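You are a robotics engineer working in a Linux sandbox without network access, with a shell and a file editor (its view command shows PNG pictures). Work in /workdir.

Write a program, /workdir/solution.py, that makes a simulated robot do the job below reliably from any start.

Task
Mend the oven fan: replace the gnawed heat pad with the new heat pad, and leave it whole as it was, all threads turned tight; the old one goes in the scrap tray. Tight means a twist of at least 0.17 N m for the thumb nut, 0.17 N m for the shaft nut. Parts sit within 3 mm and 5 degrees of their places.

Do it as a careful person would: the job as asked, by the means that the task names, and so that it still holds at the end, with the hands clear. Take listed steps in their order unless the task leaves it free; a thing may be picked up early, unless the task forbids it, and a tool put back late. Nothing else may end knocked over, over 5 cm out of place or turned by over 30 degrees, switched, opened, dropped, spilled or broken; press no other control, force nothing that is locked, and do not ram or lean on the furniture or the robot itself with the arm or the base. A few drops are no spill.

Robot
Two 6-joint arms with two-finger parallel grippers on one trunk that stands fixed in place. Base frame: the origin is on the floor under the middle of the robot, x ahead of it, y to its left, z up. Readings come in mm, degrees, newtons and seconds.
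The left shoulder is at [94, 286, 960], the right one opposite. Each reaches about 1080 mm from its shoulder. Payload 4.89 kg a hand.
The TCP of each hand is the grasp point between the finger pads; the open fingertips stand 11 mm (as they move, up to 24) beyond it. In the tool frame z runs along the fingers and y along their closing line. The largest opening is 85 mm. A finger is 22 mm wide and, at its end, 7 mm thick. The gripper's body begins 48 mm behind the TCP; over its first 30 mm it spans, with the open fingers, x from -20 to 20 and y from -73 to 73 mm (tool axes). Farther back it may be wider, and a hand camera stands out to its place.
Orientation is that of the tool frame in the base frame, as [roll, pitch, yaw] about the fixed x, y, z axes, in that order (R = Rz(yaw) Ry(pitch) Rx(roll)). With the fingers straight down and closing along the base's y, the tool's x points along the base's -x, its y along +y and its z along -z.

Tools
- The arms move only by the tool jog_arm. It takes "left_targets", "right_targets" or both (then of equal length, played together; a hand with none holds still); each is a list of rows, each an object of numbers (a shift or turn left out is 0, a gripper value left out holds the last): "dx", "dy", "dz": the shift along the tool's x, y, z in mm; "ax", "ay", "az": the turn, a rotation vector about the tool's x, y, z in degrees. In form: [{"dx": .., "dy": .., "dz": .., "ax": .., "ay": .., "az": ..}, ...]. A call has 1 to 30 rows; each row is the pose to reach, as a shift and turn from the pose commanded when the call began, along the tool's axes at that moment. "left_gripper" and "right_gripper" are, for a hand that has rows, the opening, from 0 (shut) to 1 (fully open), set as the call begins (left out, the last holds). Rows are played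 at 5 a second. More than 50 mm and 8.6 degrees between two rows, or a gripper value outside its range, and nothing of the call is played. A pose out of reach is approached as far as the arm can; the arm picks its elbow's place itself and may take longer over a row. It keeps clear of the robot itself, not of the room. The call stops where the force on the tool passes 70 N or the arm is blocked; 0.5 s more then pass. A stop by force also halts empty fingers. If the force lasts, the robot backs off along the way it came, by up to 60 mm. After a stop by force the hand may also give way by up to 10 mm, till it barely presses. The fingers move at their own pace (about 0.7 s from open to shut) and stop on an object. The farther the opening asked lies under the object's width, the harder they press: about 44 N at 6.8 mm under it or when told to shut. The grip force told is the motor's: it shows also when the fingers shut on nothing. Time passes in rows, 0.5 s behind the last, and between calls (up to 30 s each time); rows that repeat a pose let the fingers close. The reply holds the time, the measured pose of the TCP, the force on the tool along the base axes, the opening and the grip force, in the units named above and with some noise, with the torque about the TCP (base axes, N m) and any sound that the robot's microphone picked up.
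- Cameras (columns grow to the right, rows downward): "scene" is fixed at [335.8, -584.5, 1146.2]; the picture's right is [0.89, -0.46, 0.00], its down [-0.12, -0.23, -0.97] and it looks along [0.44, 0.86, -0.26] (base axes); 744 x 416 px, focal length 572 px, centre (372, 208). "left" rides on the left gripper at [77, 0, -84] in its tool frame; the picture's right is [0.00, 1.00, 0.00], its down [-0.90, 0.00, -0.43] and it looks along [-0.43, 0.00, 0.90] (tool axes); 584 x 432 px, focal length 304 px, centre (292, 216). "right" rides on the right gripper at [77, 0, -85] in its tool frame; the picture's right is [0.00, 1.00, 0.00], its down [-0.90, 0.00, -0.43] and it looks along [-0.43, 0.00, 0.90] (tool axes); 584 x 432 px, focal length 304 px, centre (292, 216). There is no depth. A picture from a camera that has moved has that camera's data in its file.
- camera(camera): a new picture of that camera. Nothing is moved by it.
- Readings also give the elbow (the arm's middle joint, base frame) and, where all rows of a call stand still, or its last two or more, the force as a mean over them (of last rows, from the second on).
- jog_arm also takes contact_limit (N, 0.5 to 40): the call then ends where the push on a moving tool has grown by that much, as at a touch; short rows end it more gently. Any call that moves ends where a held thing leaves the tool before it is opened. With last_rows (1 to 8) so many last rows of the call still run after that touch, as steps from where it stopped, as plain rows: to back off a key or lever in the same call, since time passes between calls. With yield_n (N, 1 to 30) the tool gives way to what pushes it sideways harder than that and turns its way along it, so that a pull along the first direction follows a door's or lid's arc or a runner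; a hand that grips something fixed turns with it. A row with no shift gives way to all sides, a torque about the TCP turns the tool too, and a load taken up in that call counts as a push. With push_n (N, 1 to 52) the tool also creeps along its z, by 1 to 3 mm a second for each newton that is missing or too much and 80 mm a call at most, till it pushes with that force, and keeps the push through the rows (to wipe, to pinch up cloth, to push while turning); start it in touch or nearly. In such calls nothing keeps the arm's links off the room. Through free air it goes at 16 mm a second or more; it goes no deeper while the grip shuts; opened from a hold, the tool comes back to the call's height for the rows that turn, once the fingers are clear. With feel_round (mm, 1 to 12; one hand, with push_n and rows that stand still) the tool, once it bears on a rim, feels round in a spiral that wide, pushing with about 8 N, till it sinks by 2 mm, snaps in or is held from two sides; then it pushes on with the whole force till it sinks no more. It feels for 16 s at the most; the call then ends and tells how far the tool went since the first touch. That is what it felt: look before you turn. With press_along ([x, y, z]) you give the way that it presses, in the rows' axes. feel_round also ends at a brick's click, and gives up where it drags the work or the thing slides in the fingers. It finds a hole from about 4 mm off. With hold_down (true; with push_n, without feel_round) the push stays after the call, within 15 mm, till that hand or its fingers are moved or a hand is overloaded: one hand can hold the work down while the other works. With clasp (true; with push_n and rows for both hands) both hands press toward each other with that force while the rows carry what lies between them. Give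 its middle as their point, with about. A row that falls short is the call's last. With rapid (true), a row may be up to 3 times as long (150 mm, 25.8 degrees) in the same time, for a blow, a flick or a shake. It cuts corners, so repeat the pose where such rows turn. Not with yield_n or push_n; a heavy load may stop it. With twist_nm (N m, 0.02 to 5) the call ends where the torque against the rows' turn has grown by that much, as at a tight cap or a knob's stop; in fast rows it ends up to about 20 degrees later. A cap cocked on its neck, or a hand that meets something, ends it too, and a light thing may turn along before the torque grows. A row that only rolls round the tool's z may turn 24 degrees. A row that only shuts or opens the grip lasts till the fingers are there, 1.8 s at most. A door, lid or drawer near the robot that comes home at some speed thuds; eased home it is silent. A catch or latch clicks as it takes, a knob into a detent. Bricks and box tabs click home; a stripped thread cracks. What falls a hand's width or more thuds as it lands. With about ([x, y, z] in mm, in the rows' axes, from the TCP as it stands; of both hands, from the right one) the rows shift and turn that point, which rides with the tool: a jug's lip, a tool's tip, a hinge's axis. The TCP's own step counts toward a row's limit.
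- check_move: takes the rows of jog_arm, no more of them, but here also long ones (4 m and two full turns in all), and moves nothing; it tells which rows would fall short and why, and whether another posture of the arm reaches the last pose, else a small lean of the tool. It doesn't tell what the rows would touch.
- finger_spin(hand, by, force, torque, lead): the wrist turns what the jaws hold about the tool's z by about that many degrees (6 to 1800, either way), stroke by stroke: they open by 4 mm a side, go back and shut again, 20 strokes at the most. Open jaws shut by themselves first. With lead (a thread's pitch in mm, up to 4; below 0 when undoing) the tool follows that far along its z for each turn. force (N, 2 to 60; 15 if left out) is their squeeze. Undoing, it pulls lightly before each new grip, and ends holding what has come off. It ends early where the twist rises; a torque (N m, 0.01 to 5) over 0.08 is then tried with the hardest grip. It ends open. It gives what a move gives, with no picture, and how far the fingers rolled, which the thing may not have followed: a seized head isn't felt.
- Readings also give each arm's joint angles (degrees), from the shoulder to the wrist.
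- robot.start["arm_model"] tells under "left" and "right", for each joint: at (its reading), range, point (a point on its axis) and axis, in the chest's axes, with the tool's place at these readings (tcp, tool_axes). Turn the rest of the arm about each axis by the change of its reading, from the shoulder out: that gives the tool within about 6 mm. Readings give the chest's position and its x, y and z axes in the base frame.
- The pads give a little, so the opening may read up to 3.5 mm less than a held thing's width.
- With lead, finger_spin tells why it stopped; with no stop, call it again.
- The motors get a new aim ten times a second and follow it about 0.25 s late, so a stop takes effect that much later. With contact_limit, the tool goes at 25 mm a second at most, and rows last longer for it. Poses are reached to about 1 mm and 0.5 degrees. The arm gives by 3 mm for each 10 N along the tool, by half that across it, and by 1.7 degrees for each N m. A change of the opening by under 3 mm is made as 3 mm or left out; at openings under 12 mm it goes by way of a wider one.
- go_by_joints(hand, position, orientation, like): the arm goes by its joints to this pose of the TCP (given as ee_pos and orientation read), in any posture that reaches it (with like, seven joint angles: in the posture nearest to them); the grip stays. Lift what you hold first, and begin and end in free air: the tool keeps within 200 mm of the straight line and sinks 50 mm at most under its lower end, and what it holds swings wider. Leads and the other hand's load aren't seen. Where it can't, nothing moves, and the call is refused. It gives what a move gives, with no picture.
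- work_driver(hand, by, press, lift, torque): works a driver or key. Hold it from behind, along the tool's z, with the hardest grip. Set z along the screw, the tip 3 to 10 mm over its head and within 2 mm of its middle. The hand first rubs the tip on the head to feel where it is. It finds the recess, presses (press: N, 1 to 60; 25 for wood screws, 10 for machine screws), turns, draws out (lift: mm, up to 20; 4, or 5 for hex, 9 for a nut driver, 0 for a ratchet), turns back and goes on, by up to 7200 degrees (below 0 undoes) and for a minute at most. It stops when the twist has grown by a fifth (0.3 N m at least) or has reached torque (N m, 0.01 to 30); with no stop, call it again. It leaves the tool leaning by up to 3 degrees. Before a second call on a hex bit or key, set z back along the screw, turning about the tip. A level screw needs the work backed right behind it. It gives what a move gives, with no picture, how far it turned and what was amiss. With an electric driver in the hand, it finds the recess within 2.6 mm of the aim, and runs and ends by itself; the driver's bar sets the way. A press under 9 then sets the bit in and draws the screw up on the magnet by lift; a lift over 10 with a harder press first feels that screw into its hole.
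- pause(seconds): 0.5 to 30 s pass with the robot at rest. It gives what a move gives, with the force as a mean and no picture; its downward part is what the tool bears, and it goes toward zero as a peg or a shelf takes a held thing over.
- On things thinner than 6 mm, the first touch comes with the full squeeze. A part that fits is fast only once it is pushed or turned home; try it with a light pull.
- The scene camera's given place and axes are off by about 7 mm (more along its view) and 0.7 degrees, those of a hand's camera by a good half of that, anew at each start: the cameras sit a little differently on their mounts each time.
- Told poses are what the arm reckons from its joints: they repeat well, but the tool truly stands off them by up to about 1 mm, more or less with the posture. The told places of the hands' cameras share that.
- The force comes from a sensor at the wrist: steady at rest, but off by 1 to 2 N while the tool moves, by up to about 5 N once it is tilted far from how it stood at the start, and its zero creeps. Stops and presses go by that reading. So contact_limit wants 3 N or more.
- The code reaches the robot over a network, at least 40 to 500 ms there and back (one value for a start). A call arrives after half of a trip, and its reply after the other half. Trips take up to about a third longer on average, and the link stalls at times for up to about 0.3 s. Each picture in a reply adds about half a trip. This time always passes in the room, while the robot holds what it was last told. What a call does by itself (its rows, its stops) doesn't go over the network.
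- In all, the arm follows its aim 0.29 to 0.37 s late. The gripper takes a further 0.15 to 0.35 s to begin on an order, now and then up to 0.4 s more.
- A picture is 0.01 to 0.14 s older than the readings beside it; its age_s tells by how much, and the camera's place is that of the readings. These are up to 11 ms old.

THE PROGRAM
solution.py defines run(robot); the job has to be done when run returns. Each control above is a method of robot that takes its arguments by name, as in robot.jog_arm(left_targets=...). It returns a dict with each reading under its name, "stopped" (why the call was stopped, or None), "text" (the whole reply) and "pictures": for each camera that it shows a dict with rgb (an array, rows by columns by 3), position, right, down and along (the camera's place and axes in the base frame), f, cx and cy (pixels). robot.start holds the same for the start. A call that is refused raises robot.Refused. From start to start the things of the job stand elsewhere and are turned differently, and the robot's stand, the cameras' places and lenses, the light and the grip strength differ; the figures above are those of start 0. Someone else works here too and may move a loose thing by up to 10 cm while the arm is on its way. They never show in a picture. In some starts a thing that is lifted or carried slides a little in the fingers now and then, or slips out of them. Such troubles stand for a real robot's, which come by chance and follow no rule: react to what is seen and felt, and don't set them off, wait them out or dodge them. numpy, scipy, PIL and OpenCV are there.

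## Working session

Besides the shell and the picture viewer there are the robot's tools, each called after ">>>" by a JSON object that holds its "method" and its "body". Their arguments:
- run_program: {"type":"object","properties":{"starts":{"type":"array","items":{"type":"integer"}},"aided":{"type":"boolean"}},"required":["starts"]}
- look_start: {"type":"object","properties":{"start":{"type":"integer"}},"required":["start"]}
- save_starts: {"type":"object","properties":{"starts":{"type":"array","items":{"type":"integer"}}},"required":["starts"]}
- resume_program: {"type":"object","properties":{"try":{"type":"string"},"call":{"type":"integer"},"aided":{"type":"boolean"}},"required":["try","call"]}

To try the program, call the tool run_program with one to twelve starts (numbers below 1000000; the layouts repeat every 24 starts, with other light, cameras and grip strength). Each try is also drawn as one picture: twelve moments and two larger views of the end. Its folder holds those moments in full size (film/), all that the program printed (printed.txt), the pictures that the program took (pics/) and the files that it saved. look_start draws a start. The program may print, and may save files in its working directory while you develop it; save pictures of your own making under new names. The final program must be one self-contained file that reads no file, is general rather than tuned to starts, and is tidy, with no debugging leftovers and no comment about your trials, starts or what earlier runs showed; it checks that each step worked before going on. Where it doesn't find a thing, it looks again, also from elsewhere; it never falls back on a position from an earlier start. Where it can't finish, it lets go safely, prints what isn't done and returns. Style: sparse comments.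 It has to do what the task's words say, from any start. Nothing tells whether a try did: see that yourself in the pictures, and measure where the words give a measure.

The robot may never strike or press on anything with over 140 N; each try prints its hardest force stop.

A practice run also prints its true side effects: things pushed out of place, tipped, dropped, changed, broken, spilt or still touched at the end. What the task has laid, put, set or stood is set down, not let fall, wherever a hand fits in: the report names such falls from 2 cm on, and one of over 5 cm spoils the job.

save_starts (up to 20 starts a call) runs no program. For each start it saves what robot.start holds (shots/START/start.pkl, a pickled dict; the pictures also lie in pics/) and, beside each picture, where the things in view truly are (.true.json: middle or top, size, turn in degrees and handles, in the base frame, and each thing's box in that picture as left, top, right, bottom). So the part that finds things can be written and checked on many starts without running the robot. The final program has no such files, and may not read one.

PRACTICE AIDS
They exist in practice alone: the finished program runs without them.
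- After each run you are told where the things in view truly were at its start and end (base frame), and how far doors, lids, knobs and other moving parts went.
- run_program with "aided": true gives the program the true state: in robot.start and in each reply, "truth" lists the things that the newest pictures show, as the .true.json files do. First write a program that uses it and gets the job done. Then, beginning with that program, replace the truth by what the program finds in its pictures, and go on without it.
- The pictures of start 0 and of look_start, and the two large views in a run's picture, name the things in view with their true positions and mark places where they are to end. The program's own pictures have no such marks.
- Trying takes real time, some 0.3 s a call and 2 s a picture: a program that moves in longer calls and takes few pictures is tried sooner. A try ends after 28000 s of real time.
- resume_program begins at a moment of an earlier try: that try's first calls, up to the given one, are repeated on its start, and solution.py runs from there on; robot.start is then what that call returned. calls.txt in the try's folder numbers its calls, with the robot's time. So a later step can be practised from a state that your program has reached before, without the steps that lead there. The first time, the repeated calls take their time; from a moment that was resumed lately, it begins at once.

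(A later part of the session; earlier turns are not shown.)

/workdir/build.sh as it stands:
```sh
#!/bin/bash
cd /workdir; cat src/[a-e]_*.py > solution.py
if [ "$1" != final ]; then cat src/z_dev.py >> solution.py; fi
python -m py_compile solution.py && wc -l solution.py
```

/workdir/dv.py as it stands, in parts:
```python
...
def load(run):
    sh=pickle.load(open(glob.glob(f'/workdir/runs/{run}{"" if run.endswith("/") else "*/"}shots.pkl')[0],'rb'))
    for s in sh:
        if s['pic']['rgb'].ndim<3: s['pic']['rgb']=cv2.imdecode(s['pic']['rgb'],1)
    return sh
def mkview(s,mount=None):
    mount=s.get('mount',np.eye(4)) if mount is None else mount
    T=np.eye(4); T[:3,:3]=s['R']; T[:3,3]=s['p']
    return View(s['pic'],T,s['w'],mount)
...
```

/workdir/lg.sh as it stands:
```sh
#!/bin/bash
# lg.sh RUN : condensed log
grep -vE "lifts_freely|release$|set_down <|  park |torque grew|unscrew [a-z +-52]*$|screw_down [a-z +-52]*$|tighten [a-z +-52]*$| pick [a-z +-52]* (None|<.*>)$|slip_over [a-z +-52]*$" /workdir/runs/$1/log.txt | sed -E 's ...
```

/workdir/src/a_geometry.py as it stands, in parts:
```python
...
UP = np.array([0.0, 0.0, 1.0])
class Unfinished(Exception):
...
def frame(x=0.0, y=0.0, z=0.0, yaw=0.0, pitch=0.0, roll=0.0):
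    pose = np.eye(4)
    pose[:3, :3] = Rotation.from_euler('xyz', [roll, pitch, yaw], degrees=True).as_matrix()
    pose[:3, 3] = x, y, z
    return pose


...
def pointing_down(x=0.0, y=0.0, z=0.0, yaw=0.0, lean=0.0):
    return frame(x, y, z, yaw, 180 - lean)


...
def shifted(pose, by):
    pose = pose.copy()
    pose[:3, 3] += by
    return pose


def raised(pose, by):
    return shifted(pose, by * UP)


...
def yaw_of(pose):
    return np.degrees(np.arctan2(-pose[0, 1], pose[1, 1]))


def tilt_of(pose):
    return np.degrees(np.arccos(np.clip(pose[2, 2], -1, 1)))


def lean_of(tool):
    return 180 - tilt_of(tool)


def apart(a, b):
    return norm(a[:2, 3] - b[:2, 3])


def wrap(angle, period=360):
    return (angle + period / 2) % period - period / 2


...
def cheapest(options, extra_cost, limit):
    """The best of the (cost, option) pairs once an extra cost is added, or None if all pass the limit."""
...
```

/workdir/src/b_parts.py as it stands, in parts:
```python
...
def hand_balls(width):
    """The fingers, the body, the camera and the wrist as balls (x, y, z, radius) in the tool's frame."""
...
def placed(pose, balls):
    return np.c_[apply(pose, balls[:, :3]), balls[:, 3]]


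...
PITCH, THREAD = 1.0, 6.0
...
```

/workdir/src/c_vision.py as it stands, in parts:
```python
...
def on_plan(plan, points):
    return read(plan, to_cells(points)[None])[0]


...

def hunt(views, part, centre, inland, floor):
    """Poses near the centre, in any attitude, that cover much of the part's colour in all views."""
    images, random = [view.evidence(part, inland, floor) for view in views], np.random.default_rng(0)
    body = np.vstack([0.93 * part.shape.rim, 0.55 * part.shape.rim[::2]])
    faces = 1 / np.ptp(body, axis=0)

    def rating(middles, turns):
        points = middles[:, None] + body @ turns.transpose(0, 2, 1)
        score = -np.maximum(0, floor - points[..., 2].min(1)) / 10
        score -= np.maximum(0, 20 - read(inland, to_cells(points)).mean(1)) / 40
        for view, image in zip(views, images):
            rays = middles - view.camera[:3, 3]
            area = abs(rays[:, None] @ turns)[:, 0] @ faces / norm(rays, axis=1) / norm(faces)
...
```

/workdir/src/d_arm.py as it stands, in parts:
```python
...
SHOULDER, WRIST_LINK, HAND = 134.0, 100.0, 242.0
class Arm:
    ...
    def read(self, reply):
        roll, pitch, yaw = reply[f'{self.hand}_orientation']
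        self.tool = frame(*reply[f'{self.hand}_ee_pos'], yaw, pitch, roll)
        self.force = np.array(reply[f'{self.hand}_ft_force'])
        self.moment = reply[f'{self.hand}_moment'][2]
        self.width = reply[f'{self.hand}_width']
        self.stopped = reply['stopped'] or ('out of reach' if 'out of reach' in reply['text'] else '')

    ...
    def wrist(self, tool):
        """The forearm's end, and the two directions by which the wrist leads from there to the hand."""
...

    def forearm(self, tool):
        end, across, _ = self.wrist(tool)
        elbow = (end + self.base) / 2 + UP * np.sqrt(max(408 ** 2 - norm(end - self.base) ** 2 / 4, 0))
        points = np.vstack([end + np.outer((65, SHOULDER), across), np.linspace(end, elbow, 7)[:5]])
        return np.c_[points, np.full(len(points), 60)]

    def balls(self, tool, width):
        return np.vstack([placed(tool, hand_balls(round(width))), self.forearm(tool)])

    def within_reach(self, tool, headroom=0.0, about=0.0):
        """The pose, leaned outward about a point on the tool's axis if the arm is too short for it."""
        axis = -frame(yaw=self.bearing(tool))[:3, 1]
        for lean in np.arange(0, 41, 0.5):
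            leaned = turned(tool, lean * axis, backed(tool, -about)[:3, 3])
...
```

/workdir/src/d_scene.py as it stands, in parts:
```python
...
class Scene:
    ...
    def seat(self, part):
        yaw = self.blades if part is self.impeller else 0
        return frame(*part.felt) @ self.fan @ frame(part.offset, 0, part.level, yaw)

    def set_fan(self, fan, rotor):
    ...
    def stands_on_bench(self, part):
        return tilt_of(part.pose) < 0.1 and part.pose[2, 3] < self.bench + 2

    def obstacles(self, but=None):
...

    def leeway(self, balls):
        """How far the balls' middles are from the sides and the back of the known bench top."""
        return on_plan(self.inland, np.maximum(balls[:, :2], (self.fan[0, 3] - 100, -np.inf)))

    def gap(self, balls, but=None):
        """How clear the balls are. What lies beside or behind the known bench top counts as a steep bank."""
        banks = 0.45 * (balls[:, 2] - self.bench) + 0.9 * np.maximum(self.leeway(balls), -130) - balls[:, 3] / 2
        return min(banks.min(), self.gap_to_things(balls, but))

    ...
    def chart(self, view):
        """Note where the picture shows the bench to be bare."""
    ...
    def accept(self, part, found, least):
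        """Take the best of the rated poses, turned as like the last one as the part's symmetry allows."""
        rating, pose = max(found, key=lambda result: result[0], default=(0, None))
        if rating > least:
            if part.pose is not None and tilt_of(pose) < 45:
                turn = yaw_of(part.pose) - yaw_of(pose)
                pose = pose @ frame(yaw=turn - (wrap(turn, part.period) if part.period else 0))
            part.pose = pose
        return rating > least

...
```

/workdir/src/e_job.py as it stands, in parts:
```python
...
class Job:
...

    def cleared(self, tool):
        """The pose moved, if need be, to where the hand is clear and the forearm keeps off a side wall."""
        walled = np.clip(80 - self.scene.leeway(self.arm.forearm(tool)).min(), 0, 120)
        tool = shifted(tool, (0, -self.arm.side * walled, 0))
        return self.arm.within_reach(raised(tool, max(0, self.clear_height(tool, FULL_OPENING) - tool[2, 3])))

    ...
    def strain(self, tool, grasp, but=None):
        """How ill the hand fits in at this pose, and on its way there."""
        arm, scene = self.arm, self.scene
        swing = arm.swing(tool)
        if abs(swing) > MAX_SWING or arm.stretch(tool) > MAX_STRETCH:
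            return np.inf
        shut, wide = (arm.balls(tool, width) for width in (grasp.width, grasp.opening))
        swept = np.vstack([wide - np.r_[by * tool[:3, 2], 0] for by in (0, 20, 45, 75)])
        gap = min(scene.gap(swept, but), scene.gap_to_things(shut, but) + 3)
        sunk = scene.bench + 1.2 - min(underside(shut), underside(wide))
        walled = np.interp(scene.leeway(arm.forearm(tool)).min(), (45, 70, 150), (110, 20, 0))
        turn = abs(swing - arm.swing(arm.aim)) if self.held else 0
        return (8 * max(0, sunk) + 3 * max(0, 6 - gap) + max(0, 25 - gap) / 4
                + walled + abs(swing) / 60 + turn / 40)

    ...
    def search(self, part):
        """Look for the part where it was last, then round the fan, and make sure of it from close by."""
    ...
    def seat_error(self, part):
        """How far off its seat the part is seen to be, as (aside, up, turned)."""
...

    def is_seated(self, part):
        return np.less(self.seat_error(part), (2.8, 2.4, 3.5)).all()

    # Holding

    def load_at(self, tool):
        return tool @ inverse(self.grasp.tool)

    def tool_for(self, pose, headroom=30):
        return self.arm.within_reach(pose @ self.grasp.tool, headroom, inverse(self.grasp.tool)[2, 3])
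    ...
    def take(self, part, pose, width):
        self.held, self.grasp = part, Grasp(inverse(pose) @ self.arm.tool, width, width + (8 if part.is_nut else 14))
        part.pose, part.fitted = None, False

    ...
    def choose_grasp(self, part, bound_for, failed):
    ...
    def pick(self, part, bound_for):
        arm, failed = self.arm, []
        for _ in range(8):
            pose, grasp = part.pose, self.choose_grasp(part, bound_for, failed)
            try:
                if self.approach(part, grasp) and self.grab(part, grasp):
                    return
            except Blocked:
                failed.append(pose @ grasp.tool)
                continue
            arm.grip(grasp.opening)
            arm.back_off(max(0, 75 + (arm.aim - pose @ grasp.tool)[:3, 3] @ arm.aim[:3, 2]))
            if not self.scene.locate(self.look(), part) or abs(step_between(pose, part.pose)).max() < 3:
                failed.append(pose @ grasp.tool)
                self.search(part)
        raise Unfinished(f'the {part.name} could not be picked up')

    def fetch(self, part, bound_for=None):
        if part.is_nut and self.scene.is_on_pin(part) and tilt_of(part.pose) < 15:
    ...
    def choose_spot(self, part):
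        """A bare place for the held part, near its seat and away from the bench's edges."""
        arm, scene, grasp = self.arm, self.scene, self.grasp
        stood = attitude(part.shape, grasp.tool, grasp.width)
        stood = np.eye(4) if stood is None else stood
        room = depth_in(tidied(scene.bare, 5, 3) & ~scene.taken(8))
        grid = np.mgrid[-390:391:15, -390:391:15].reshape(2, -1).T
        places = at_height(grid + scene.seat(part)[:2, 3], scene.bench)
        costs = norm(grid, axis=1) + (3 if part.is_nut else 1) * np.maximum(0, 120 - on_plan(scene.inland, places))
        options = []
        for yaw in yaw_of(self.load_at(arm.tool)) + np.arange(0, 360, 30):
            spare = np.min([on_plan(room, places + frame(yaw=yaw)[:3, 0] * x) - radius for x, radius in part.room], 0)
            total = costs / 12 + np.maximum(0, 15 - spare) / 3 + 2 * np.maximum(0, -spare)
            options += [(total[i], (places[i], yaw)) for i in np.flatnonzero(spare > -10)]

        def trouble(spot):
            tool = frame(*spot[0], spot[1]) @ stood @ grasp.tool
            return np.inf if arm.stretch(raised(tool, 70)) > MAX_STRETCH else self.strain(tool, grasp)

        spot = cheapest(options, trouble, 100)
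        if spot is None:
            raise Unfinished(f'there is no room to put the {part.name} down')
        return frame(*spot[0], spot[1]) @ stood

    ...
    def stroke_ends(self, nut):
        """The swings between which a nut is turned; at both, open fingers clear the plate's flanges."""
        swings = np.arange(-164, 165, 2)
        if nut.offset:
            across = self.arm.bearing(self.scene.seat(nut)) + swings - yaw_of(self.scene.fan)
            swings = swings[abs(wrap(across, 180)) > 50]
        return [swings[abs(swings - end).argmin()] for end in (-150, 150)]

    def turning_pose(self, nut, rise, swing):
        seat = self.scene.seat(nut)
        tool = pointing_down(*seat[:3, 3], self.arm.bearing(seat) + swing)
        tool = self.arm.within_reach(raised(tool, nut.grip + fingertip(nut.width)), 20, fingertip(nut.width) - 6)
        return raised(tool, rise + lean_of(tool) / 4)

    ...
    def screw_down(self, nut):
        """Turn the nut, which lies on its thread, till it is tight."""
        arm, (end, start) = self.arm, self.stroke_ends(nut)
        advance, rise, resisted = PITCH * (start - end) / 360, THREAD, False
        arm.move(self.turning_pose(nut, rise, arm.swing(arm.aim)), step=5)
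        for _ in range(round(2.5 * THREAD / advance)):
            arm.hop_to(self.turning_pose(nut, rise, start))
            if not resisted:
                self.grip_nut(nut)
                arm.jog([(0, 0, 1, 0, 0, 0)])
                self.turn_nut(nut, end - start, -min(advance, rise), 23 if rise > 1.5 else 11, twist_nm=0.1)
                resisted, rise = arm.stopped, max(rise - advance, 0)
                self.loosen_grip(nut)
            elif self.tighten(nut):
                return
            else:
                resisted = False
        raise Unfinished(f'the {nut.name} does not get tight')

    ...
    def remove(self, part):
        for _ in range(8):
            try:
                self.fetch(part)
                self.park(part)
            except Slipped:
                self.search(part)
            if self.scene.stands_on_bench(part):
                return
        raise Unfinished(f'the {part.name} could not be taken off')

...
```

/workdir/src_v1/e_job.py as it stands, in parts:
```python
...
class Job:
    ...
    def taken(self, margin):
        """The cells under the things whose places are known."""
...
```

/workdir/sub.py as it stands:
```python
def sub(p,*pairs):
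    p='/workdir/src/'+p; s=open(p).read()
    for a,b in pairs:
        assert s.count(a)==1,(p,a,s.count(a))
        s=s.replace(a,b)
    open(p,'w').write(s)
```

```bash
cd /workdir; ls runs | tail -15; ./lg.sh 023_start51 160 | tail -40; echo ------; ./lg.sh 023_start57 150 | tail -75
```

```text
020_start19
020_start3
020_start8
021_start48
021_start51
021_start52
021_start55
022_start48
022_start51
022_start52
022_start55
023_start51
023_start55
023_start57
023_start58
 0 #0 survey
 32 #21 calibrate (view1 view2 view3 view4 view5 view6 view7 view8) <897.4 -120.6 852.2 y0.1 t0> -> None fan <895.8 -121 740.9 y45 t0> blades -44.84 mount [-0.7
 43.2 #27 identify (view10 view11 view12) scrap tray <895.8 -121 740.9 y45 t0> -> True <827.3 -269.6 740.9 y16.8 t0> 0.92 T[827, -271, 752] y-163 t0
 43.2 #27 identify (view10 view11 view12) new pad <895.8 -121 740.9 y45 t0> -> True <769.9 -121.3 740.9 y39.2 t0> 1.19 alt 0.73/t0 T[769, -121, 746] y39 t0
 43.2 #27 remove shaft nut
 150.1 #66 take shaft nut <894.4 -119.9 882.1 y160.8 t0> 24 -> None [ -0.01 -0.38 -30.77 -0. 0. 0. ] w24.7 T[894, -121, 892] y87 t0
 150.1 #66 choose_spot RAISED Unfinished('there is no room to put the shaft nut down')
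 150.1 #66 remove RAISED Unfinished('there is no room to put the shaft nut down')
 150.1 #66 withdraw
 150.1 #66 choose_spot RAISED Unfinished('there is no room to put the shaft nut down')
 150.1 #66 withdraw RAISED Unfinished('there is no room to put the shaft nut down')
 150.1 #66 cpu 31
------
 533.6 #231 locate view47 new pad -> True <799.7 69.8 740.4 y67.9 t0> 1.31 T[800, 72, 746] y68 t0
 536.4 #233 take new pad <800.1 69.5 740.4 y67.9 t0> 54 -> None [ 0.35 -0.31 -23.59 0.3 -0.1 -0.03] w54.1 T[801, 72, 747] y68 t0
 538.2 #234 carry 156 high 16 rows, swing 84 86
 542.5 #236 check_hold -> False [ 0.35 -0.31 -23.59 0.3 -0.1 -0.03] <917.6 344.9 891.8 y89.8 t0.1> T[917, 347, 898] y90 t0
 551.2 #240 seat_error new pad -> (0.35 0.29 0.26) T[918, 347, 816] y90 t0
 551.2 #240 refit clamp plate
 551.2 #240 choose_grasp clamp plate <917.8 344.2 823.4 y89.9 t0> () -> <0 -0 24.3 y0 t180> w56/76 
 555.2 #242 locate view51 clamp plate -> True <843.2 614.6 740.4 y29.9 t0> 1.02 T[843, 617, 748] y-150 t0
 559.6 #244 locate view52 clamp plate -> True <843.2 614.5 740.4 y29.9 t0> 1.00 T[843, 617, 748] y-150 t0
 563.5 #246 locate view53 clamp plate -> True <843.1 614.5 740.4 y30.1 t0> 0.91 T[843, 617, 748] y-150 t0
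 566.2 #248 take clamp plate <843.6 613.7 740.4 y30 t0> 56 -> None [ 0.31 -0.91 -24.59 -0.1 0. 0.1 ] w55.9 T[843, 616, 748] y-150 t0
 568 #249 carry 155 high 25 rows, swing 6 86
 574.2 #251 check_hold -> True [ -0.53 0.1 -24.25 -0.15 -0.02 0.04] <916.9 343 890.8 y89.8 t0.2> T[917, 346, 899] y-90 t0
 583.5 #256 seat_error clamp plate -> (0.92 0.21 0.35) T[919, 347, 831] y-90 t0
 583.5 #256 refit thumb nut-52
 583.5 #256 choose_grasp thumb nut-52 None () -> <0 0 27.2 y15 t180> w24/39 
 588.2 #258 locate view57 thumb nut-52 -> True <827.1 442 740.4 y0.6 t0> 1.06 T[964, 520, 747] y120 t0 T[827, 444, 747] y-7 t0
 591.9 #260 locate view58 thumb nut-52 -> True <827 442 740.4 y0.6 t0> 1.11 T[964, 520, 747] y120 t0 T[827, 444, 747] y-7 t0
 595.2 #262 locate view59 thumb nut-52 -> True <826.9 442 740.4 y0.6 t0> 1.05 T[827, 444, 747] y-7 t0
 597.2 #264 take thumb nut-52 <827.3 440.9 740.4 y0.6 t0> 24 -> None [ -0.07 -0.85 -26.79 -0.07 -0.21 -14.8 ] w23.2 T[828, 443, 747] y-8 t1
 599 #265 carry 153 high 14 rows, swing 4 -1
 602.8 #267 check_hold -> False [ -0.07 -0.85 -26.79 -0.07 -0.21 -14.8 ] <917.4 293.7 849.9 y-15 t0.2> T[964, 520, 747] y120 t0 T[918, 296, 857] y-23 
 611.2 #269 >> the left tool went since the first touch: [-0.3, 0, -0.1] | stopped in row 2 (left hand): it sank and bears again, or is held from two 
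 725.1 #316 tighten thumb nut-52 -> True felt [0.59 1.26]
 726.5 #318 seat_error thumb nut-52 -> (0.90 2.25 0.00) T[964, 520, 747] y120 t0 T[918, 295, 833] y-15 t0
 726.5 #318 refit thumb nut+52
 726.5 #318 choose_grasp thumb nut+52 None () -> <0 0 27.2 y-105 t180> w24/39 
 732.4 #320 locate view63 thumb nut+52 -> True <963.4 516.9 740.4 y127.5 t0> 1.13 T[964, 520, 747] y120 t0
 736 #322 locate view64 thumb nut+52 -> True <963.3 517 740.4 y127.5 t0> 1.11 T[964, 520, 747] y120 t0
 739.2 #324 locate view65 thumb nut+52 -> True <963.1 516.9 740.4 y127.5 t0> 1.04 T[964, 520, 747] y120 t0
 741.1 #326 take thumb nut+52 <963.4 516.4 740.4 y127.5 t0> 24 -> None [ 0.14 -1.06 -27.19 -0.16 0.02 104.8 ] w24.8 T[964, 519, 747] y121 t0
 743.2 #327 carry 113 high 10 rows, swing 8 8
 746.1 #329 check_hold -> False [ 0.14 -1.06 -27.19 -0.16 0.02 104.8 ] <917.8 397.3 850.3 y120 t0.2> T[918, 400, 857] y113 t0 T[918, 295, 833] y-15 t0
 753.4 #331 >> the left tool went since the first touch: [-1.9, -2, -6.9] | stopped in row 2 (left hand): it sank and bears again, or is held from two
 864.1 #378 tighten thumb nut+52 -> True felt [0.23 1.07]
 865.4 #380 seat_error thumb nut+52 -> (0.66 2.52 0.00) T[918, 399, 833] y132 t0 T[918, 295, 833] y-15 t0
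 865.4 #380 search thumb nut+52
 885.4 #387 identify (view69 view70 view71) thumb nut+52 <915.7 395.6 832.6 y120.1 t0> -> True <918 396.3 826.1 y120.1 t0.7> 1.06 alt 0.77/t37 T[918, 
 903 #395 identify (view72 view73 view74 view75) thumb nut+52 <918 396.3 826.1 y120.1 t0.7> -> True <917.9 396.5 826 y120.1 t1.1> 1.02 alt 0.68/t179 T
 1006.1 #434 take thumb nut+52 <918 396.7 840.6 y157.5 t0> 24 -> None [ -0.01 0.54 -27.74 0. 0. -0. ] w24.8 T[918, 399, 848] y-15 t0 T[918, 295, 833] 
 1006.1 #434 carry 112 high 4 rows, swing 150 142
 1008 #436 check_hold -> False [ -0.01 0.54 -27.74 0. 0. -0. ] <918.2 397.5 850.1 y150 t0> T[918, 399, 857] y-23 t0 T[918, 295, 833] y-15 t0
 1123.8 #485 tighten thumb nut+52 -> True felt [-0.4 0.76]
 1126 #487 seat_error thumb nut+52 -> (0.43 1.48 0.00) T[918, 399, 833] y-18 t0 T[918, 295, 833] y-15 t0
 1126 #487 refit impeller
 1126 #487 choose_grasp impeller <917.8 344.2 850.4 y-0.1 t0> () -> <0 -0 30 y-22.5 t180> w26/41 
 1132.2 #489 locate view79 impeller -> True <798.2 239.3 740.4 y-0.3 t0> 1.13 T[799, 242, 749] y-90 t0
 1135.9 #491 locate view80 impeller -> True <798 239.3 740.4 y-0.3 t0> 1.12 T[799, 242, 749] y-90 t0
 1139.2 #493 locate view81 impeller -> True <798.2 239.4 740.4 y-0.3 t0> 1.10 T[799, 242, 749] y-90 t0
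 1141 #495 take impeller <797.9 238.5 740.4 y-0.3 t0> 26 -> None [ 0.1 -1.07 -30.3 0.06 -0.22 22.52] w24.8 T[798, 241, 749] y-90 t0
 1143.2 #496 >> stopped in row 5 (left hand): the held thing left the tool; the commanded pose is now the measured one [799, 239.5, 789.7] [0.5, -0.9,
 1144.8 #497 pick RAISED Slipped('the impeller slipped out of the fingers')
 1144.8 #497 search impeller
 1158.7 #503 identify (view83 view84 view85) impeller <798.6 238.5 759.4 y-0.3 t0> -> True <797 238.7 740.4 y-0.3 t0> 1.12 T[798, 241, 749] y-90 t0
 1181.1 #511 identify (view86 view87 view88 view89) impeller <797 238.7 740.4 y-0.3 t0> -> True <797.2 238.9 740.4 y-0.3 t0> 1.08 T[798, 241, 749] y-9
 1181.1 #511 choose_grasp impeller <917.8 344.2 850.4 y-0.1 t0> () -> <-0 0 30 y-22.5 t180> w26/41 
 1196.6 #513 locate view90 impeller -> True <797.2 239 740.4 y-0.2 t0> 1.13 T[798, 241, 749] y-90 t0
 1200.3 #515 locate view91 impeller -> True <797.4 238.6 740.4 y-0.3 t0> 1.13 T[798, 241, 749] y-90 t0
 1204.4 #517 locate view92 impeller -> True <797.5 238.9 740.4 y-0.3 t0> 1.09 T[798, 241, 749] y-90 t0
 1206.3 #519 take impeller <797 237.9 740.4 y-0.3 t0> 26 -> None [ -0.08 -0.99 -30.3 0.32 0.04 22.59] w24.8 T[797, 240, 749] y-90 t0
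 1208.2 #520 carry 160 high 12 rows, swing -19 -27
 1211.5 #522 check_hold -> False [ -0.08 -0.99 -30.3 0.32 0.04 22.59] <917.2 343.9 892.4 y0.2 t0.1> T[917, 346, 901] y-90 t0
 1219 #526 seat_error impeller -> (0.18 0.21 0.28) T[918, 346, 859] y-90 t0
 1219 #526 refit shaft nut
 1219 #526 choose_grasp shaft nut None () -> <0 0 29.2 y180 t180> w24/39 
 1222.4 #528 locate view96 shaft nut -> True <873.5 509.8 739.9 y153.9 t0> 1.11 T[873, 512, 749] y150 t0
 1226 #530 locate view97 shaft nut -> True <873.5 510 739.9 y153.9 t0> 1.09 T[873, 512, 749] y150 t0
 1229.2 #532 locate view98 shaft nut -> True <873.6 510 739.9 y153.9 t0> 1.00 T[873, 512, 749] y150 t0
 1231.2 #534 take shaft nut <873.4 509.7 739.9 y153.9 t0> 24 -> None [ -0.22 -0.82 -29.39 -0.31 0. -179.8 ] w24.8 T[873, 512, 750] y150 t0
 1233.2 #535 carry 152 high 13 rows, swing -42 -34
 1236.8 #537 check_hold -> False [ -0.22 -0.82 -29.39 -0.31 0. -179.8 ] <917.9 345.4 890.8 y149.9 t0.2> T[918, 348, 901] y146 t0
 1359.4 #591 tighten shaft nut -> True felt [-0.73 0.59]
 1360.8 #593 seat_error shaft nut -> (0.78 1.39 0.00) T[918, 347, 877] y146 t0
 1360.8 #593 withdraw
 1369 #596 cpu 96
```

```bash
cd /workdir; cat t13.py; cat base.py 2>/dev/null | head -40; ls shots/3/pics runs/023_start51 runs/023_start51/film | head -40
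```

```text
from t9 import *
exec(open('src/e_job.py').read())
class R:
    start=pickle.load(open(glob.glob('/workdir/shots/*/start.pkl')[0],'rb'))
def f(x): return f"<{x[0,3]:.1f} {x[1,3]:.1f} {x[2,3]:.1f} y{yaw_of(x):.0f} t{tilt_of(x):.0f}>"
job=Job(R); arm=job.arm
for run,idx in (('020_start12',43),('020_start18',13),('020_start19',28)):
    sh=load(run+'/')
    for name,off,i,at in cases(run):
        if i!=idx: continue
        sc=job.scene=scene_at(sh,i,5); job.held=None
        part=[p for p in sc.parts if p.name==name and (off is None or p.offset==float(off))][0]
        sc.identify([mkview(sh[i+k]) for k in (0,2,4)],part,at)
        print(run,name,f(part.pose))
        best={}
        for cost,g in part.grasps:
            tool=part.pose@g.tool; lean=lean_of(tool)
            if lean>=MAX_LEAN: continue
            key=(round(lean_of(g.tool)/5)*5,g.width)
            st=job.strain(arm.within_reach(tool,20),g,part)
            tot=cost+lean/6+st
            if key not in best or tot<best[key][0]:
                best[key]=(tot,cost,lean,st,tilt_of(attitude(part.shape,g.tool,g.width)),underside(arm.balls(tool,g.width))-sc.bench,sc.gap(arm.balls(tool,g.opening),part),arm.swing(tool))
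        for k in sorted(best): print('   ',k,np.round(best[k],1))
import numpy as np, cv2, pickle
from scipy.spatial.transform import Rotation as Rot

def rot(axis, deg):
    return Rot.from_euler(axis, deg, degrees=True).as_matrix()
def down(yaw=0.0, tilt=0.0):
    return rot('z', yaw) @ rot('y', -tilt) @ np.diag([-1.0, 1.0, -1.0])
def tip(w):
    return np.sqrt(57.15**2 - (37.2 - (85 - w) / 2)**2) - 32.6

class Arm:
    def __init__(s, robot, hand):
        s.robot, s.hand = robot, hand
        s.take(robot.start); s.sync(); s.shots=[]
    def sync(s):
        s.cp, s.cR = s.p.copy(), s.R.copy()
    def take(s, r):
        s.r = r
        s.p = np.array(r[s.hand + '_ee_pos'], float)
        s.R = Rot.from_euler('xyz', r[s.hand + '_orientation'], degrees=True).as_matrix()
        s.f = np.array(r[s.hand + '_ft_force'], float)
        s.w = r[s.hand + '_width']
        return r
    def rows(s, p, R, step=40, turn=8):
        d = s.cR.T @ (np.array(p, float) - s.cp)
        a = Rot.from_matrix(s.cR.T @ R).as_rotvec(degrees=True)
        n = int(max(1, np.ceil(np.linalg.norm(d) / step), np.ceil(np.linalg.norm(a) / turn)))
        return [dict(zip(('dx', 'dy', 'dz', 'ax', 'ay', 'az'), map(float, np.r_[d, a] * k / n))) for k in range(1, n + 1)]
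    def jog(s, rows, grip=None, **kw):
        kw[s.hand + '_targets'] = rows
        if grip is not None: kw[s.hand + '_gripper'] = float(np.clip(grip / 85, 0, 1))
        r = s.take(s.robot.jog_arm(**kw))
        if r['stopped'] or 'push_n' in kw or 'yield_n' in kw: s.sync()
        else:
            l = rows[-1]
            s.cp = s.cp + s.cR @ [l.get(k, 0) for k in ('dx', 'dy', 'dz')]
            s.cR = s.cR @ Rot.from_rotvec([l.get(k, 0) for k in ('ax', 'ay', 'az')], degrees=True).as_matrix()
            if s.f[0]**2+s.f[1]**2+s.f[2]**2 < 9:
                s.cp += 0.3 * (s.p - s.cp)
                s.cR = Rot.from_rotvec(0.3 * Rot.from_matrix(s.R @ s.cR.T).as_rotvec()).as_matrix() @ s.cR
runs/023_start51:
calls.txt
film
film.png
free.png
log.txt
moves.txt
pics
printed.txt
shots.pkl
solution.py

runs/023_start51/film:
00_0s.png
01_14s.png
02_24s.png
03_38s.png
04_65s.png
05_77s.png
06_83s.png
07_95s.png
08_106s.png
09_122s.png
10_136s.png
11_150s.png

shots/3/pics:
000_left.json
000_left.png
000_left.true.json
000_right.json
000_right.png
000_right.true.json
000_scene.json
000_scene.png
000_scene.true.json
```

>>> {"method": "look_start", "body": {"start": 3}}

```text
t: 0.0
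left_ee_pos: [551.5, 100.9, 1114.3]
left_orientation: [-180.0, 0.0, -180.0]
left_ft_force: [0.0, -0.1, -0.1]
left_moment: [0.01, 0.01, 0.0]
left_width: 85.1
left_grip_force: 0.0
left_joint angles: [19.8, 10.7, 0.0, 82.4, 93.1, 90.0, 19.7]
left_elbow: [132.1, 386.8, 1377.9]
right_ee_pos: [655.2, -368.9, 1066.8]
right_orientation: [180.0, 0.0, -180.0]
right_ft_force: [0.1, 0.2, 0.2]
right_moment: [-0.03, 0.01, 0.0]
right_width: 85.1
right_grip_force: 0.0
right_joint angles: [-8.1, 13.0, 0.0, 86.6, 99.6, 90.0, -8.0]
right_elbow: [156.0, -426.0, 1374.0]
chest position: [-0.0, 0.2, 960.0]
chest axes: [[1.0, 0.0, 0.0], [0.0, 1.0, 0.0], [0.0, 0.0, 1.0]]
pictures: runs/024_start3/pics/000_scene.png, runs/024_start3/pics/000_right.png, runs/024_start3/pics/000_left.png
```

View /workdir/runs/024_start3/pics/000_scene.png

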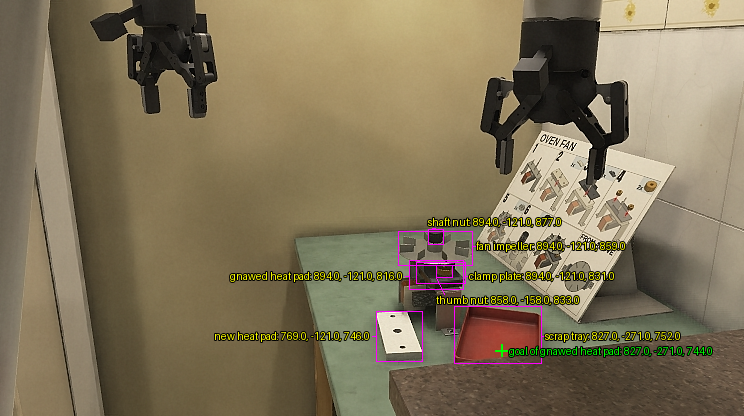

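View /workdir/runs/023_start51/film.png

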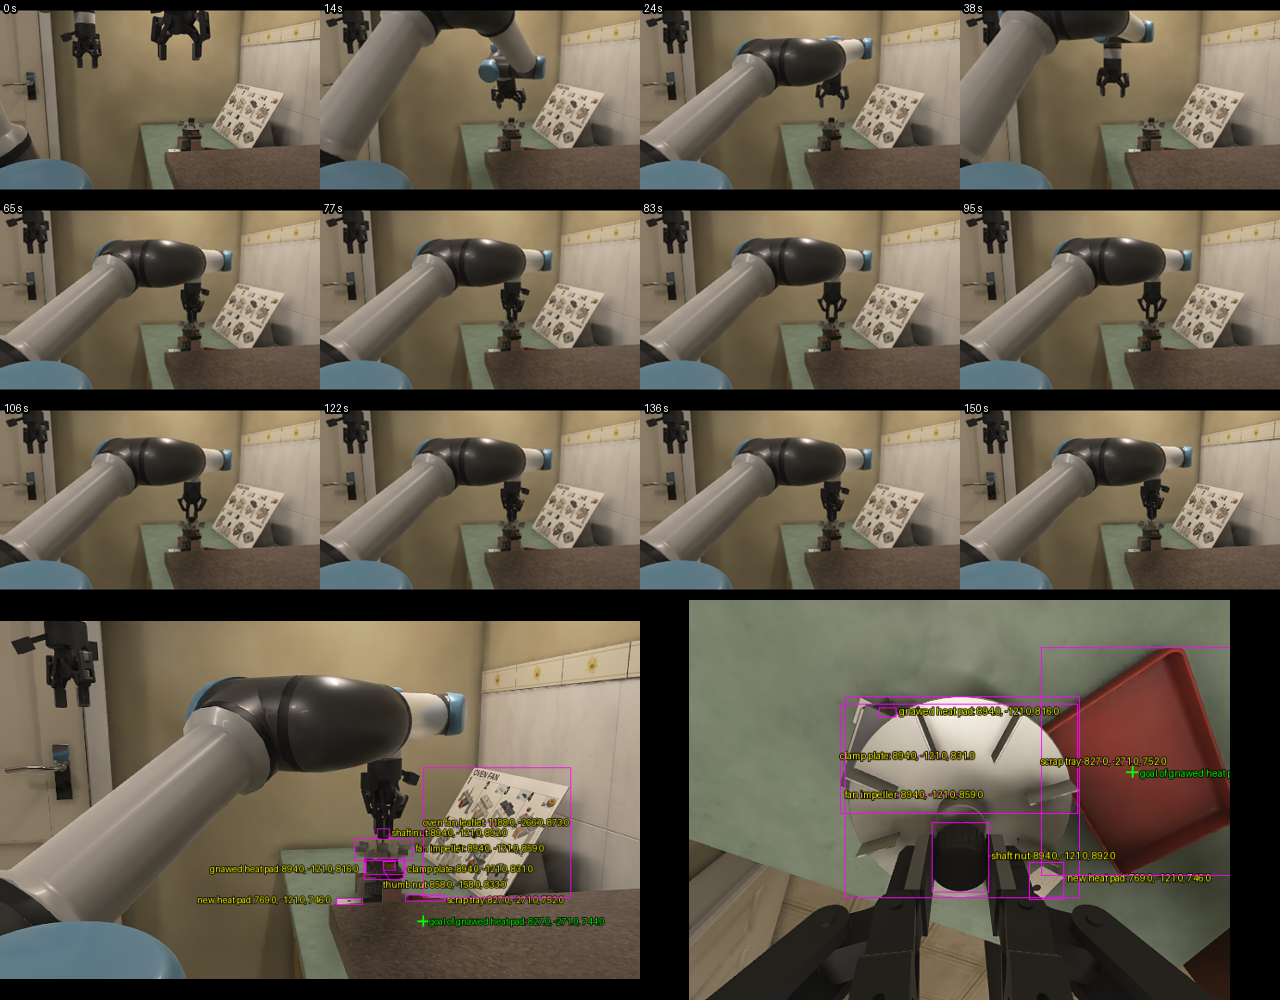

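```bash
cd /workdir; python - <<'EOF'
from sub import sub
sub('d_scene.py',
("        return frame(*part.felt) @ self.fan @ frame(part.offset, 0, part.level, yaw)\n",
 "        return self.fan @ frame(part.offset, 0, part.level, yaw)\n"),
("        return tilt_of(part.pose) < 0.1 and part.pose[2, 3] < self.bench + 2\n",
 "        return tilt_of(part.pose) < 0.1 and part.pose[2, 3] < self.bench + 3\n"),
('''    def leeway(self, balls):
        """How far the balls' middles are from the sides and the back of the known bench top."""
        return on_plan(self.inland, np.maximum(balls[:, :2], (self.fan[0, 3] - 100, -np.inf)))
''','''    def leeway(self, points):
        """How far the points are from the sides and the back of the known bench top."""
        front = -self.fan[:3, 1] * np.sign(self.fan[:3, 1] @ self.fan[:3, 3])
        before = np.maximum((points - self.fan[:3, 3]) @ front - 100, 0)
        return on_plan(self.inland, points - np.outer(before, front))
'''),
("np.maximum(self.leeway(balls), -130)","np.maximum(self.leeway(balls[:, :3]), -130)"),
('''        if rating > least:
            if part.pose''','''        if rating > least:
            if tilt_of(pose) < 2:
                pose = frame(*pose[:3, 3], yaw_of(pose))
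            if part.pose'''),
)
sub('d_arm.py',
('''    def forearm(self, tool):
        end, across, _ = self.wrist(tool)
        elbow = (end + self.base) / 2 + UP * np.sqrt(max(408 ** 2 - norm(end - self.base) ** 2 / 4, 0))
        points = np.vstack([end + np.outer((65, SHOULDER), across), np.linspace(end, elbow, 7)[:5]])
        return np.c_[points, np.full(len(points), 60)]

    def balls(self, tool, width):
        return np.vstack([placed(tool, hand_balls(round(width))), self.forearm(tool)])
''','''    def balls(self, tool, width):
        """The hand and the forearm as balls."""
        end, across, _ = self.wrist(tool)
        elbow = (end + self.base) / 2 + UP * np.sqrt(max(408 ** 2 - norm(end - self.base) ** 2 / 4, 0))
        points = np.vstack([end + np.outer((65, SHOULDER), across), np.linspace(end, elbow, 7)[:5]])
        return np.vstack([placed(tool, hand_balls(round(width))), np.c_[points, np.full(len(points), 60)]])
'''))
sub('e_job.py',
('''    def cleared(self, tool):
        """The pose moved, if need be, to where the hand is clear and the forearm keeps off a side wall."""
        walled = np.clip(80 - self.scene.leeway(self.arm.forearm(tool)).min(), 0, 120)
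        tool = shifted(tool, (0, -self.arm.side * walled, 0))
''','''    def wrist_leeway(self, tool):
        return self.scene.leeway(self.arm.wrist(tool)[0][None])[0]

    def cleared(self, tool):
        """The pose moved, if need be, to where the hand is clear and the forearm keeps off a side wall."""
        tool = shifted(tool, np.clip(80 - self.wrist_leeway(tool), 0, 120) * self.arm.wrist(tool)[1])
'''),
("np.interp(scene.leeway(arm.forearm(tool)).min(), (45, 70, 150), (110, 20, 0))","np.interp(self.wrist_leeway(tool), (45, 70, 150), (100, 20, 0))"),
("spot = cheapest(options, trouble, 100)","spot = cheapest(options, trouble, 160)"),
('''    def is_seated(self, part):
        return np.less(self.seat_error(part), (2.8, 2.4, 3.5)).all()
''','''    def is_seated(self, part):
        """Judged from where the hand is and, in case of doubt, from all round."""
        limits, seat = (2.8, 2.4, 3.5), self.scene.seat(part)
        if np.less(self.seat_error(part), limits).all():
            return True
        self.search(part)
        turn = 0 if part.is_nut else np.hypot(tilt_of(part.pose), wrap(yaw_of(part.pose) - yaw_of(seat), 180))
        return np.less((apart(part.pose, seat), abs(part.pose - seat)[2, 3], turn), limits).all()
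'''),
('''            except Slipped:
                pass
            self.search(part)
        raise Unfinished(f'the {part.name} could not be fitted')''','''            except Slipped:
                self.search(part)
        raise Unfinished(f'the {part.name} could not be fitted')'''),
('''        seat = self.scene.seat(nut)
        tool = pointing_down(*seat''','''        seat = frame(*nut.felt) @ self.scene.seat(nut)
        tool = pointing_down(*seat'''),
('''        advance, rise, resisted = PITCH * (start - end) / 360, THREAD, False
''','''        advance, rise, resisted, nut.felt = PITCH * (start - end) / 360, THREAD, False, (0, 0)
'''),
('''                self.search(part)

    def remove''','''                self.search(part)
        self.scene.chart(views[-1])

    def remove'''),
)
sub('c_vision.py',("\n\n\n\ndef hunt","\n\n\ndef hunt"))
EOF
./build.sh; cat t12.py | head -50; cat t9.py | head -60
```

```text
1722 solution.py
# offline dry run of the planners
from t9 import *
exec(open('src/e_job.py').read())
class R:
    start=pickle.load(open(glob.glob('/workdir/shots/*/start.pkl')[0],'rb'))
def f(x): return f"<{x[0,3]:.1f} {x[1,3]:.1f} {x[2,3]:.1f} y{yaw_of(x):.0f} t{tilt_of(x):.0f}>"
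job=Job(R); arm=job.arm
print(arm.swing(arm.tool),R.start['left_joint angles'],job.arms[1].swing(job.arms[1].tool),R.start['right_joint angles'],len(hand_balls(40)))
for run,idx in (('020_start12',43),('020_start12',52),('020_start18',13),('020_start18',34),('020_start19',28),('020_start19',43),('020_start19',64),('020_start15',13),('020_start16',13),('020_start12',13),('020_start12',22)):
    sh=load(run+'/')
    for name,off,i,at in cases(run):
        if i!=idx: continue
        sc=job.scene=scene_at(sh,i,5); job.held=None
        part=[p for p in sc.parts if p.name==name and (off is None or p.offset==float(off))][0]
        sc.identify([mkview(sh[i+k]) for k in (0,2,4)],part,at)
        t0=time.time(); n=len(part.grasps); t1=time.time(); g=job.choose_grasp(part,None,[]); t2=time.time(); tool=part.pose@g.tool
        print(run,i,name,f(part.pose),n,'grasp',f(g.tool),g.width,g.opening,'tool',f(tool),f'strain {job.strain(tool,g,part):.1f} swing {arm.swing(tool):.0f}',f'{t1-t0:.1f} {t2-t1:.1f}s')
        arm.aim=arm.tool=tool; job.take(part,part.pose,g.width); arm.aim=arm.tool=backed(tool,20)
        t0=time.time(); spot=job.choose_spot(part); t1=time.time(); r=job.route(job.tool_for(raised(spot,38),0),g.width)
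        print('     spot',f(spot),'tool',f(spot@g.tool),f'strain {job.strain(spot@g.tool,job.grasp):.1f} swing {arm.swing(spot@g.tool):.0f}',len(r),round(max(p[2,3] for p in r)),f'{t1-t0:.1f} {time.time()-t1:.1f}s')
# offline test of the finder on the drop experiments
import sys,re,json
exec(open('/workdir/dv.py').read().replace('[a-e]_*','[a-d]_*'))
_acc=Scene.accept
def _a2(self,part,found,least):
    self.found=found; return _acc(self,part,found,least)
Scene.accept=_a2
NAMES={'new pad':'new heat pad','gnawed pad':'gnawed heat pad','impeller':'fan impeller'}
def cases(run):
    for l in open(f'/workdir/runs/{run}/log.txt'):
        m=re.search(r'REST (.+?)([+-]52)? views (\d+) at (\S+) (\S+) (\S+)',l)
        if m: yield m[1],m[2],int(m[3]),frame(float(m[4]),float(m[5]),float(m[6]))
def scene_at(sh,i,n):
    sc=Scene(); f=sh[i]['fan']; sc.fan=f if f[0,1]<0 else f@frame(yaw=180)
    for k in range(2,i+n):
        if sh[k]['fan'] is None or k<10 and sh[k]['poses'][0] is None:
            if k<2 or norm(sh[k]['p'][:2]-f[:2,3])>160: continue
            poses=sh[10]['poses'] if sh[10]['poses'][0] is not None else sh[11]['poses']
        else: poses=sh[k]['poses']
        for j,(p,q) in enumerate(zip(sc.parts,poses)): p.pose=None if j==sh[k]['held'] else q
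        sc.chart(mkview(sh[k],sh[i]['mount']))
    for p in sc.parts: p.fitted=p.pose is not None and p.pose[2,3]>sc.bench+50
    return sc
if __name__=='__main__':
  ims=[]
  for run in sys.argv[2:]:
    only=None
    if ':' in run: run,only=run.split(':'); only=list(map(int,only.split(',')))
    sh=load(run+'/'); done={}
    for name,off,i,at in cases(run):
        sc=scene_at(sh,i,5)
        part=[p for p in sc.parts if p.name==name and (off is None or p.offset==float(off))][0]
        for j,q in done.items(): sc.parts[j].pose=q
        if only and i not in only:
            tr=[t for k in range(5) for t in (sh[i+k]['truth'] or []) if t['name']==NAMES.get(name,name) and 'centre' in t]
            if tr:
                t=min(tr,key=lambda t:norm(t['centre'][:2]-at[:2,3])); done[sc.parts.index(part)]=frame(*t['centre'][:2],t['foot_top_z'][0],t['yaw'])
            continue
        views=[mkview(sh[i+k]) for k in eval(sys.argv[1])]
        t0=time.time(); ok=sc.identify(views,part,at); dt=time.time()-t0
        done[sc.parts.index(part)]=part.pose
        tr=[t for k in range(5) for t in (sh[i+k]['truth'] or []) if t['name']==NAMES.get(name,name) and 'centre' in t]
        s=''
        if ok:
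            c=apply(part.pose,np.array([0,0,part.shape.corners[:,2].max()/2]))
            s=f'{c.round()} tilt {tilt_of(part.pose):.0f} yaw {yaw_of(part.pose):.0f}'
            if tr: t=min(tr,key=lambda t:norm(t['centre']-c)); s+=f"  | err {norm(t['centre']-c):.1f} T {t['centre']} t{t['tilt']} y{t['yaw']}"
            if only is None or i in only: ims.append(draw(views[len(views)//2],[(part.shape,part.pose)],2,(380,380),text=f'{run} {i}'))
        rs=sorted([(round(float(r),2),round(tilt_of(p)),round(norm((p-part.pose)[:3,3])) if ok else 0) for r,p in sc.found],reverse=True)
        print(run,i,name,ok,s,f'{dt:.1f}s',*rs[:5],flush=True)
  sheet(ims,5)
```

```bash
cd /workdir; python - <<'EOF'
from sub import sub
sub('e_job.py',
("        tool = shifted(tool, np.clip(80 - self.wrist_leeway(tool), 0, 120) * self.arm.wrist(tool)[1])\n",
"""        inward = (self.scene.fan - tool)[:3, 3] * (1, 1, 0)
        tool = shifted(tool, inward * np.clip(80 - self.wrist_leeway(tool), 0, 120) / max(norm(inward), 120))
"""))
EOF
./build.sh
cat > t17.py <<'EOF'
# dry run of parking in a recorded survey
from t9 import *
exec(open('src/e_job.py').read())
def f(x): return f"<{x[0,3]:.0f} {x[1,3]:.0f} {x[2,3]:.0f} y{yaw_of(x):.0f} t{tilt_of(x):.0f}>"
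ims=[]
for run,hand in [a.split(':') for a in sys.argv[1:]]:
    class R: start=pickle.load(open('/workdir/shots/3/start.pkl','rb'))
    job=Job(R); arm=job.arm=job.arms[int(hand)]
    sh=load(run+'/'); i=[k for k,s in enumerate(sh) if s['poses'][-1] is not None][0]
    sc=job.scene; sc.fan=sh[i]['fan']
    for p,q in zip(sc.parts,sh[i]['poses']): p.pose=q
    for k in range(i-11,i): sc.chart(mkview(sh[k],sh[i]['mount']))
    for part in sc.parts[:5]:
        if part.is_nut:
            tool=job.turning_pose(part,6,job.stroke_ends(part)[1]); w=24
            print(part.name,'lean',round(lean_of(tool),1),'leeway',job.wrist_leeway(tool))
        else:
            g=job.choose_grasp(part,None,[]); tool=part.pose@g.tool; w=g.width
            print(part.name,'grasp',f(g.tool),f'strain {job.strain(tool,g,part):.1f}')
        arm.aim=arm.tool=tool; job.take(part,part.pose,w); arm.aim=arm.tool=raised(tool,30)
        spot=job.choose_spot(part); t=spot@job.grasp.tool
        print('    spot',f(spot),f'strain {job.strain(t,job.grasp):.1f} leeway {job.wrist_leeway(t):.0f} inland',on_plan(sc.inland,spot[None,:3,3]))
        part.pose=spot; job.held=None
    im=np.dstack([sc.bare*120+sc.top*100]*3).astype(np.uint8); im[sc.taken(0)]=(0,0,255)
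    ims.append(np.ascontiguousarray(im.transpose(1,0,2)[::-1,::-1]))
cv2.imwrite('m.png',np.vstack(ims))
EOF
python t17.py 023_start51:1 023_start57:0 023_start55:0
```

```text
1723 solution.py
shaft nut lean 0.0 leeway 186.78767
    spot <851 14 740 y45 t0> strain 5.8 leeway 161 inland [81.87]
impeller grasp <0 0 30 y22 t180> strain 3.4
    spot <926 -406 741 y-30 t0> strain 51.5 leeway 60 inland [78.22]
thumb nut lean 0.0 leeway 142.51016
    spot <784 -8 741 y45 t0> strain 7.7 leeway 130 inland [50.4]
thumb nut lean 6.5 leeway 183.41016
    spot <963 -189 741 y45 t0> strain 6.3 leeway 149 inland [123.88]
clamp plate grasp <-0 0 24 y0 t180> strain 4.9
    spot <656 -196 741 y105 t0> strain 104.7 leeway -58 inland [87.65]
shaft nut lean 0.0 leeway 110.625
    spot <963 509 740 y60 t0> strain 8.9 leeway 126 inland [169.84]
impeller grasp <0 0 30 y22 t180> strain 13.3
    spot <828 509 740 y-0 t0> strain 10.5 leeway 111 inland [120.31]
thumb nut lean 0.0 leeway 110.546875
    spot <843 232 740 y-0 t0> strain 13.1 leeway 110 inland [135.23]
thumb nut lean 0.0 leeway 110.703125
    spot <933 576 740 y90 t0> strain 12.6 leeway 110 inland [217.99]
clamp plate grasp <-0 0 24 y-0 t180> strain 15.6
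    spot <768 284 740 y90 t0> strain 11.9 leeway 111 inland [60.31]
shaft nut lean 0.0 leeway 110.85417
    spot <944 240 740 y60 t0> strain 5.9 leeway 191 inland [145.77]
impeller grasp <-0 0 30 y22 t180> strain 13.3
    spot <944 525 740 y-0 t0> strain 0.4 leeway 152 inland [117.84]
thumb nut lean 0.0 leeway 109.453125
    spot <839 143 740 y60 t0> strain 12.4 leeway 112 inland [179.14]
thumb nut lean 0.0 leeway 109.609375
    spot <959 412 740 y90 t0> strain 4.7 leeway 182 inland [108.14]
clamp plate grasp <0 0 24 y-0 t180> strain 15.5
    spot <764 480 740 y90 t0> strain 11.6 leeway 110 inland [105.11]
```

View /workdir/m.png

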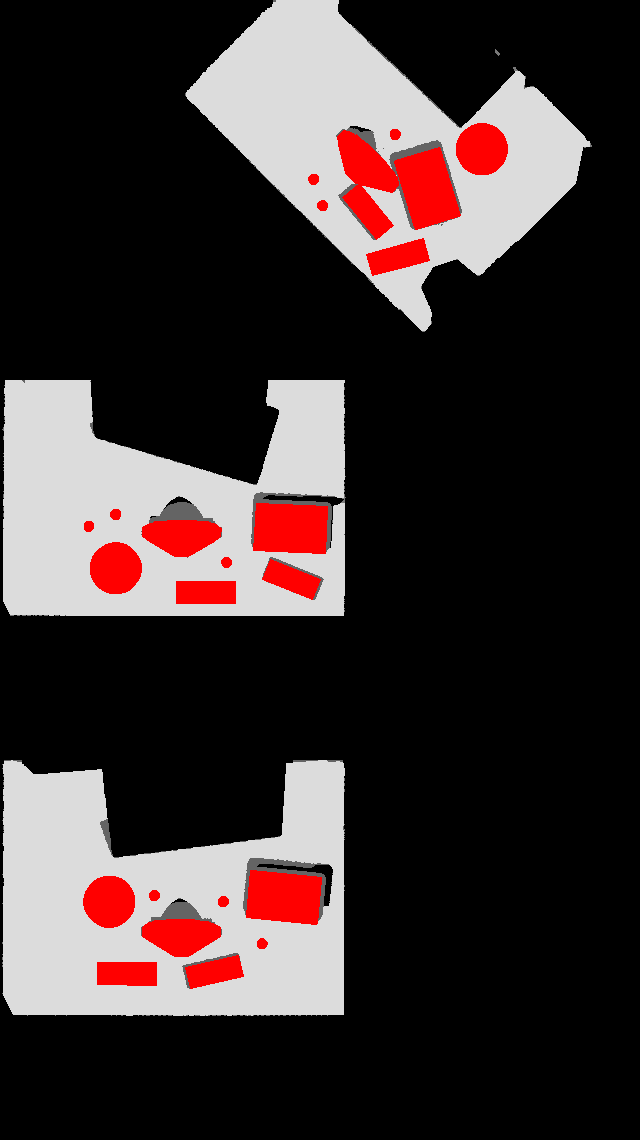

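```bash
cd /workdir; cat sm.py; python sm.py 023_start51 2 1 0 12; cat shots/3/pics/000_scene.json | head -40; python - <<'EOF'
import pickle,numpy as np
s=pickle.load(open('/workdir/shots/3/start.pkl','rb'))
print(s['arm_model']['right']['point'][0], s['chest position'])
EOF
```

```text
from dv import *
# sm.py run cols scale idx... : saved views with the believed poses drawn in
sh=load(sys.argv[1]); cols=int(sys.argv[2]); sc=float(sys.argv[3]); idx=[]
for a in sys.argv[4:]:
    idx+=list(range(len(sh)))[slice(*[int(x) if x else None for x in a.split(':')])] if ':' in a else [int(a)]
SH=[SHAFT_NUT,IMPELLER,THUMB_NUT,THUMB_NUT,PLATE,PAD,PAD,TRAY]; ims=[]
for i in idx or range(len(sh)):
    s=sh[i]; v=mkview(s); it=[]
    if os.environ.get('O') and s.get('held') is not None: it=[(SH[s['held']],v.tool@s['hold'])]
    ims.append(draw(v,it,sc,mask=False,text=f"{i} {s['tag']}"))
sheet(ims,cols)
{"position": [47.4, -534.9, 1194.1], "right": [0.5422, -0.8403, 0.0], "down": [-0.2249, -0.1451, -0.9635], "along": [0.8096, 0.5224, -0.2676], "f": 571.5, "cx": 372.0, "cy": 208.0, "age_s": 0.068}[60.0, -420.0, 0.0] [-0.0, 0.2, 960.0]
```

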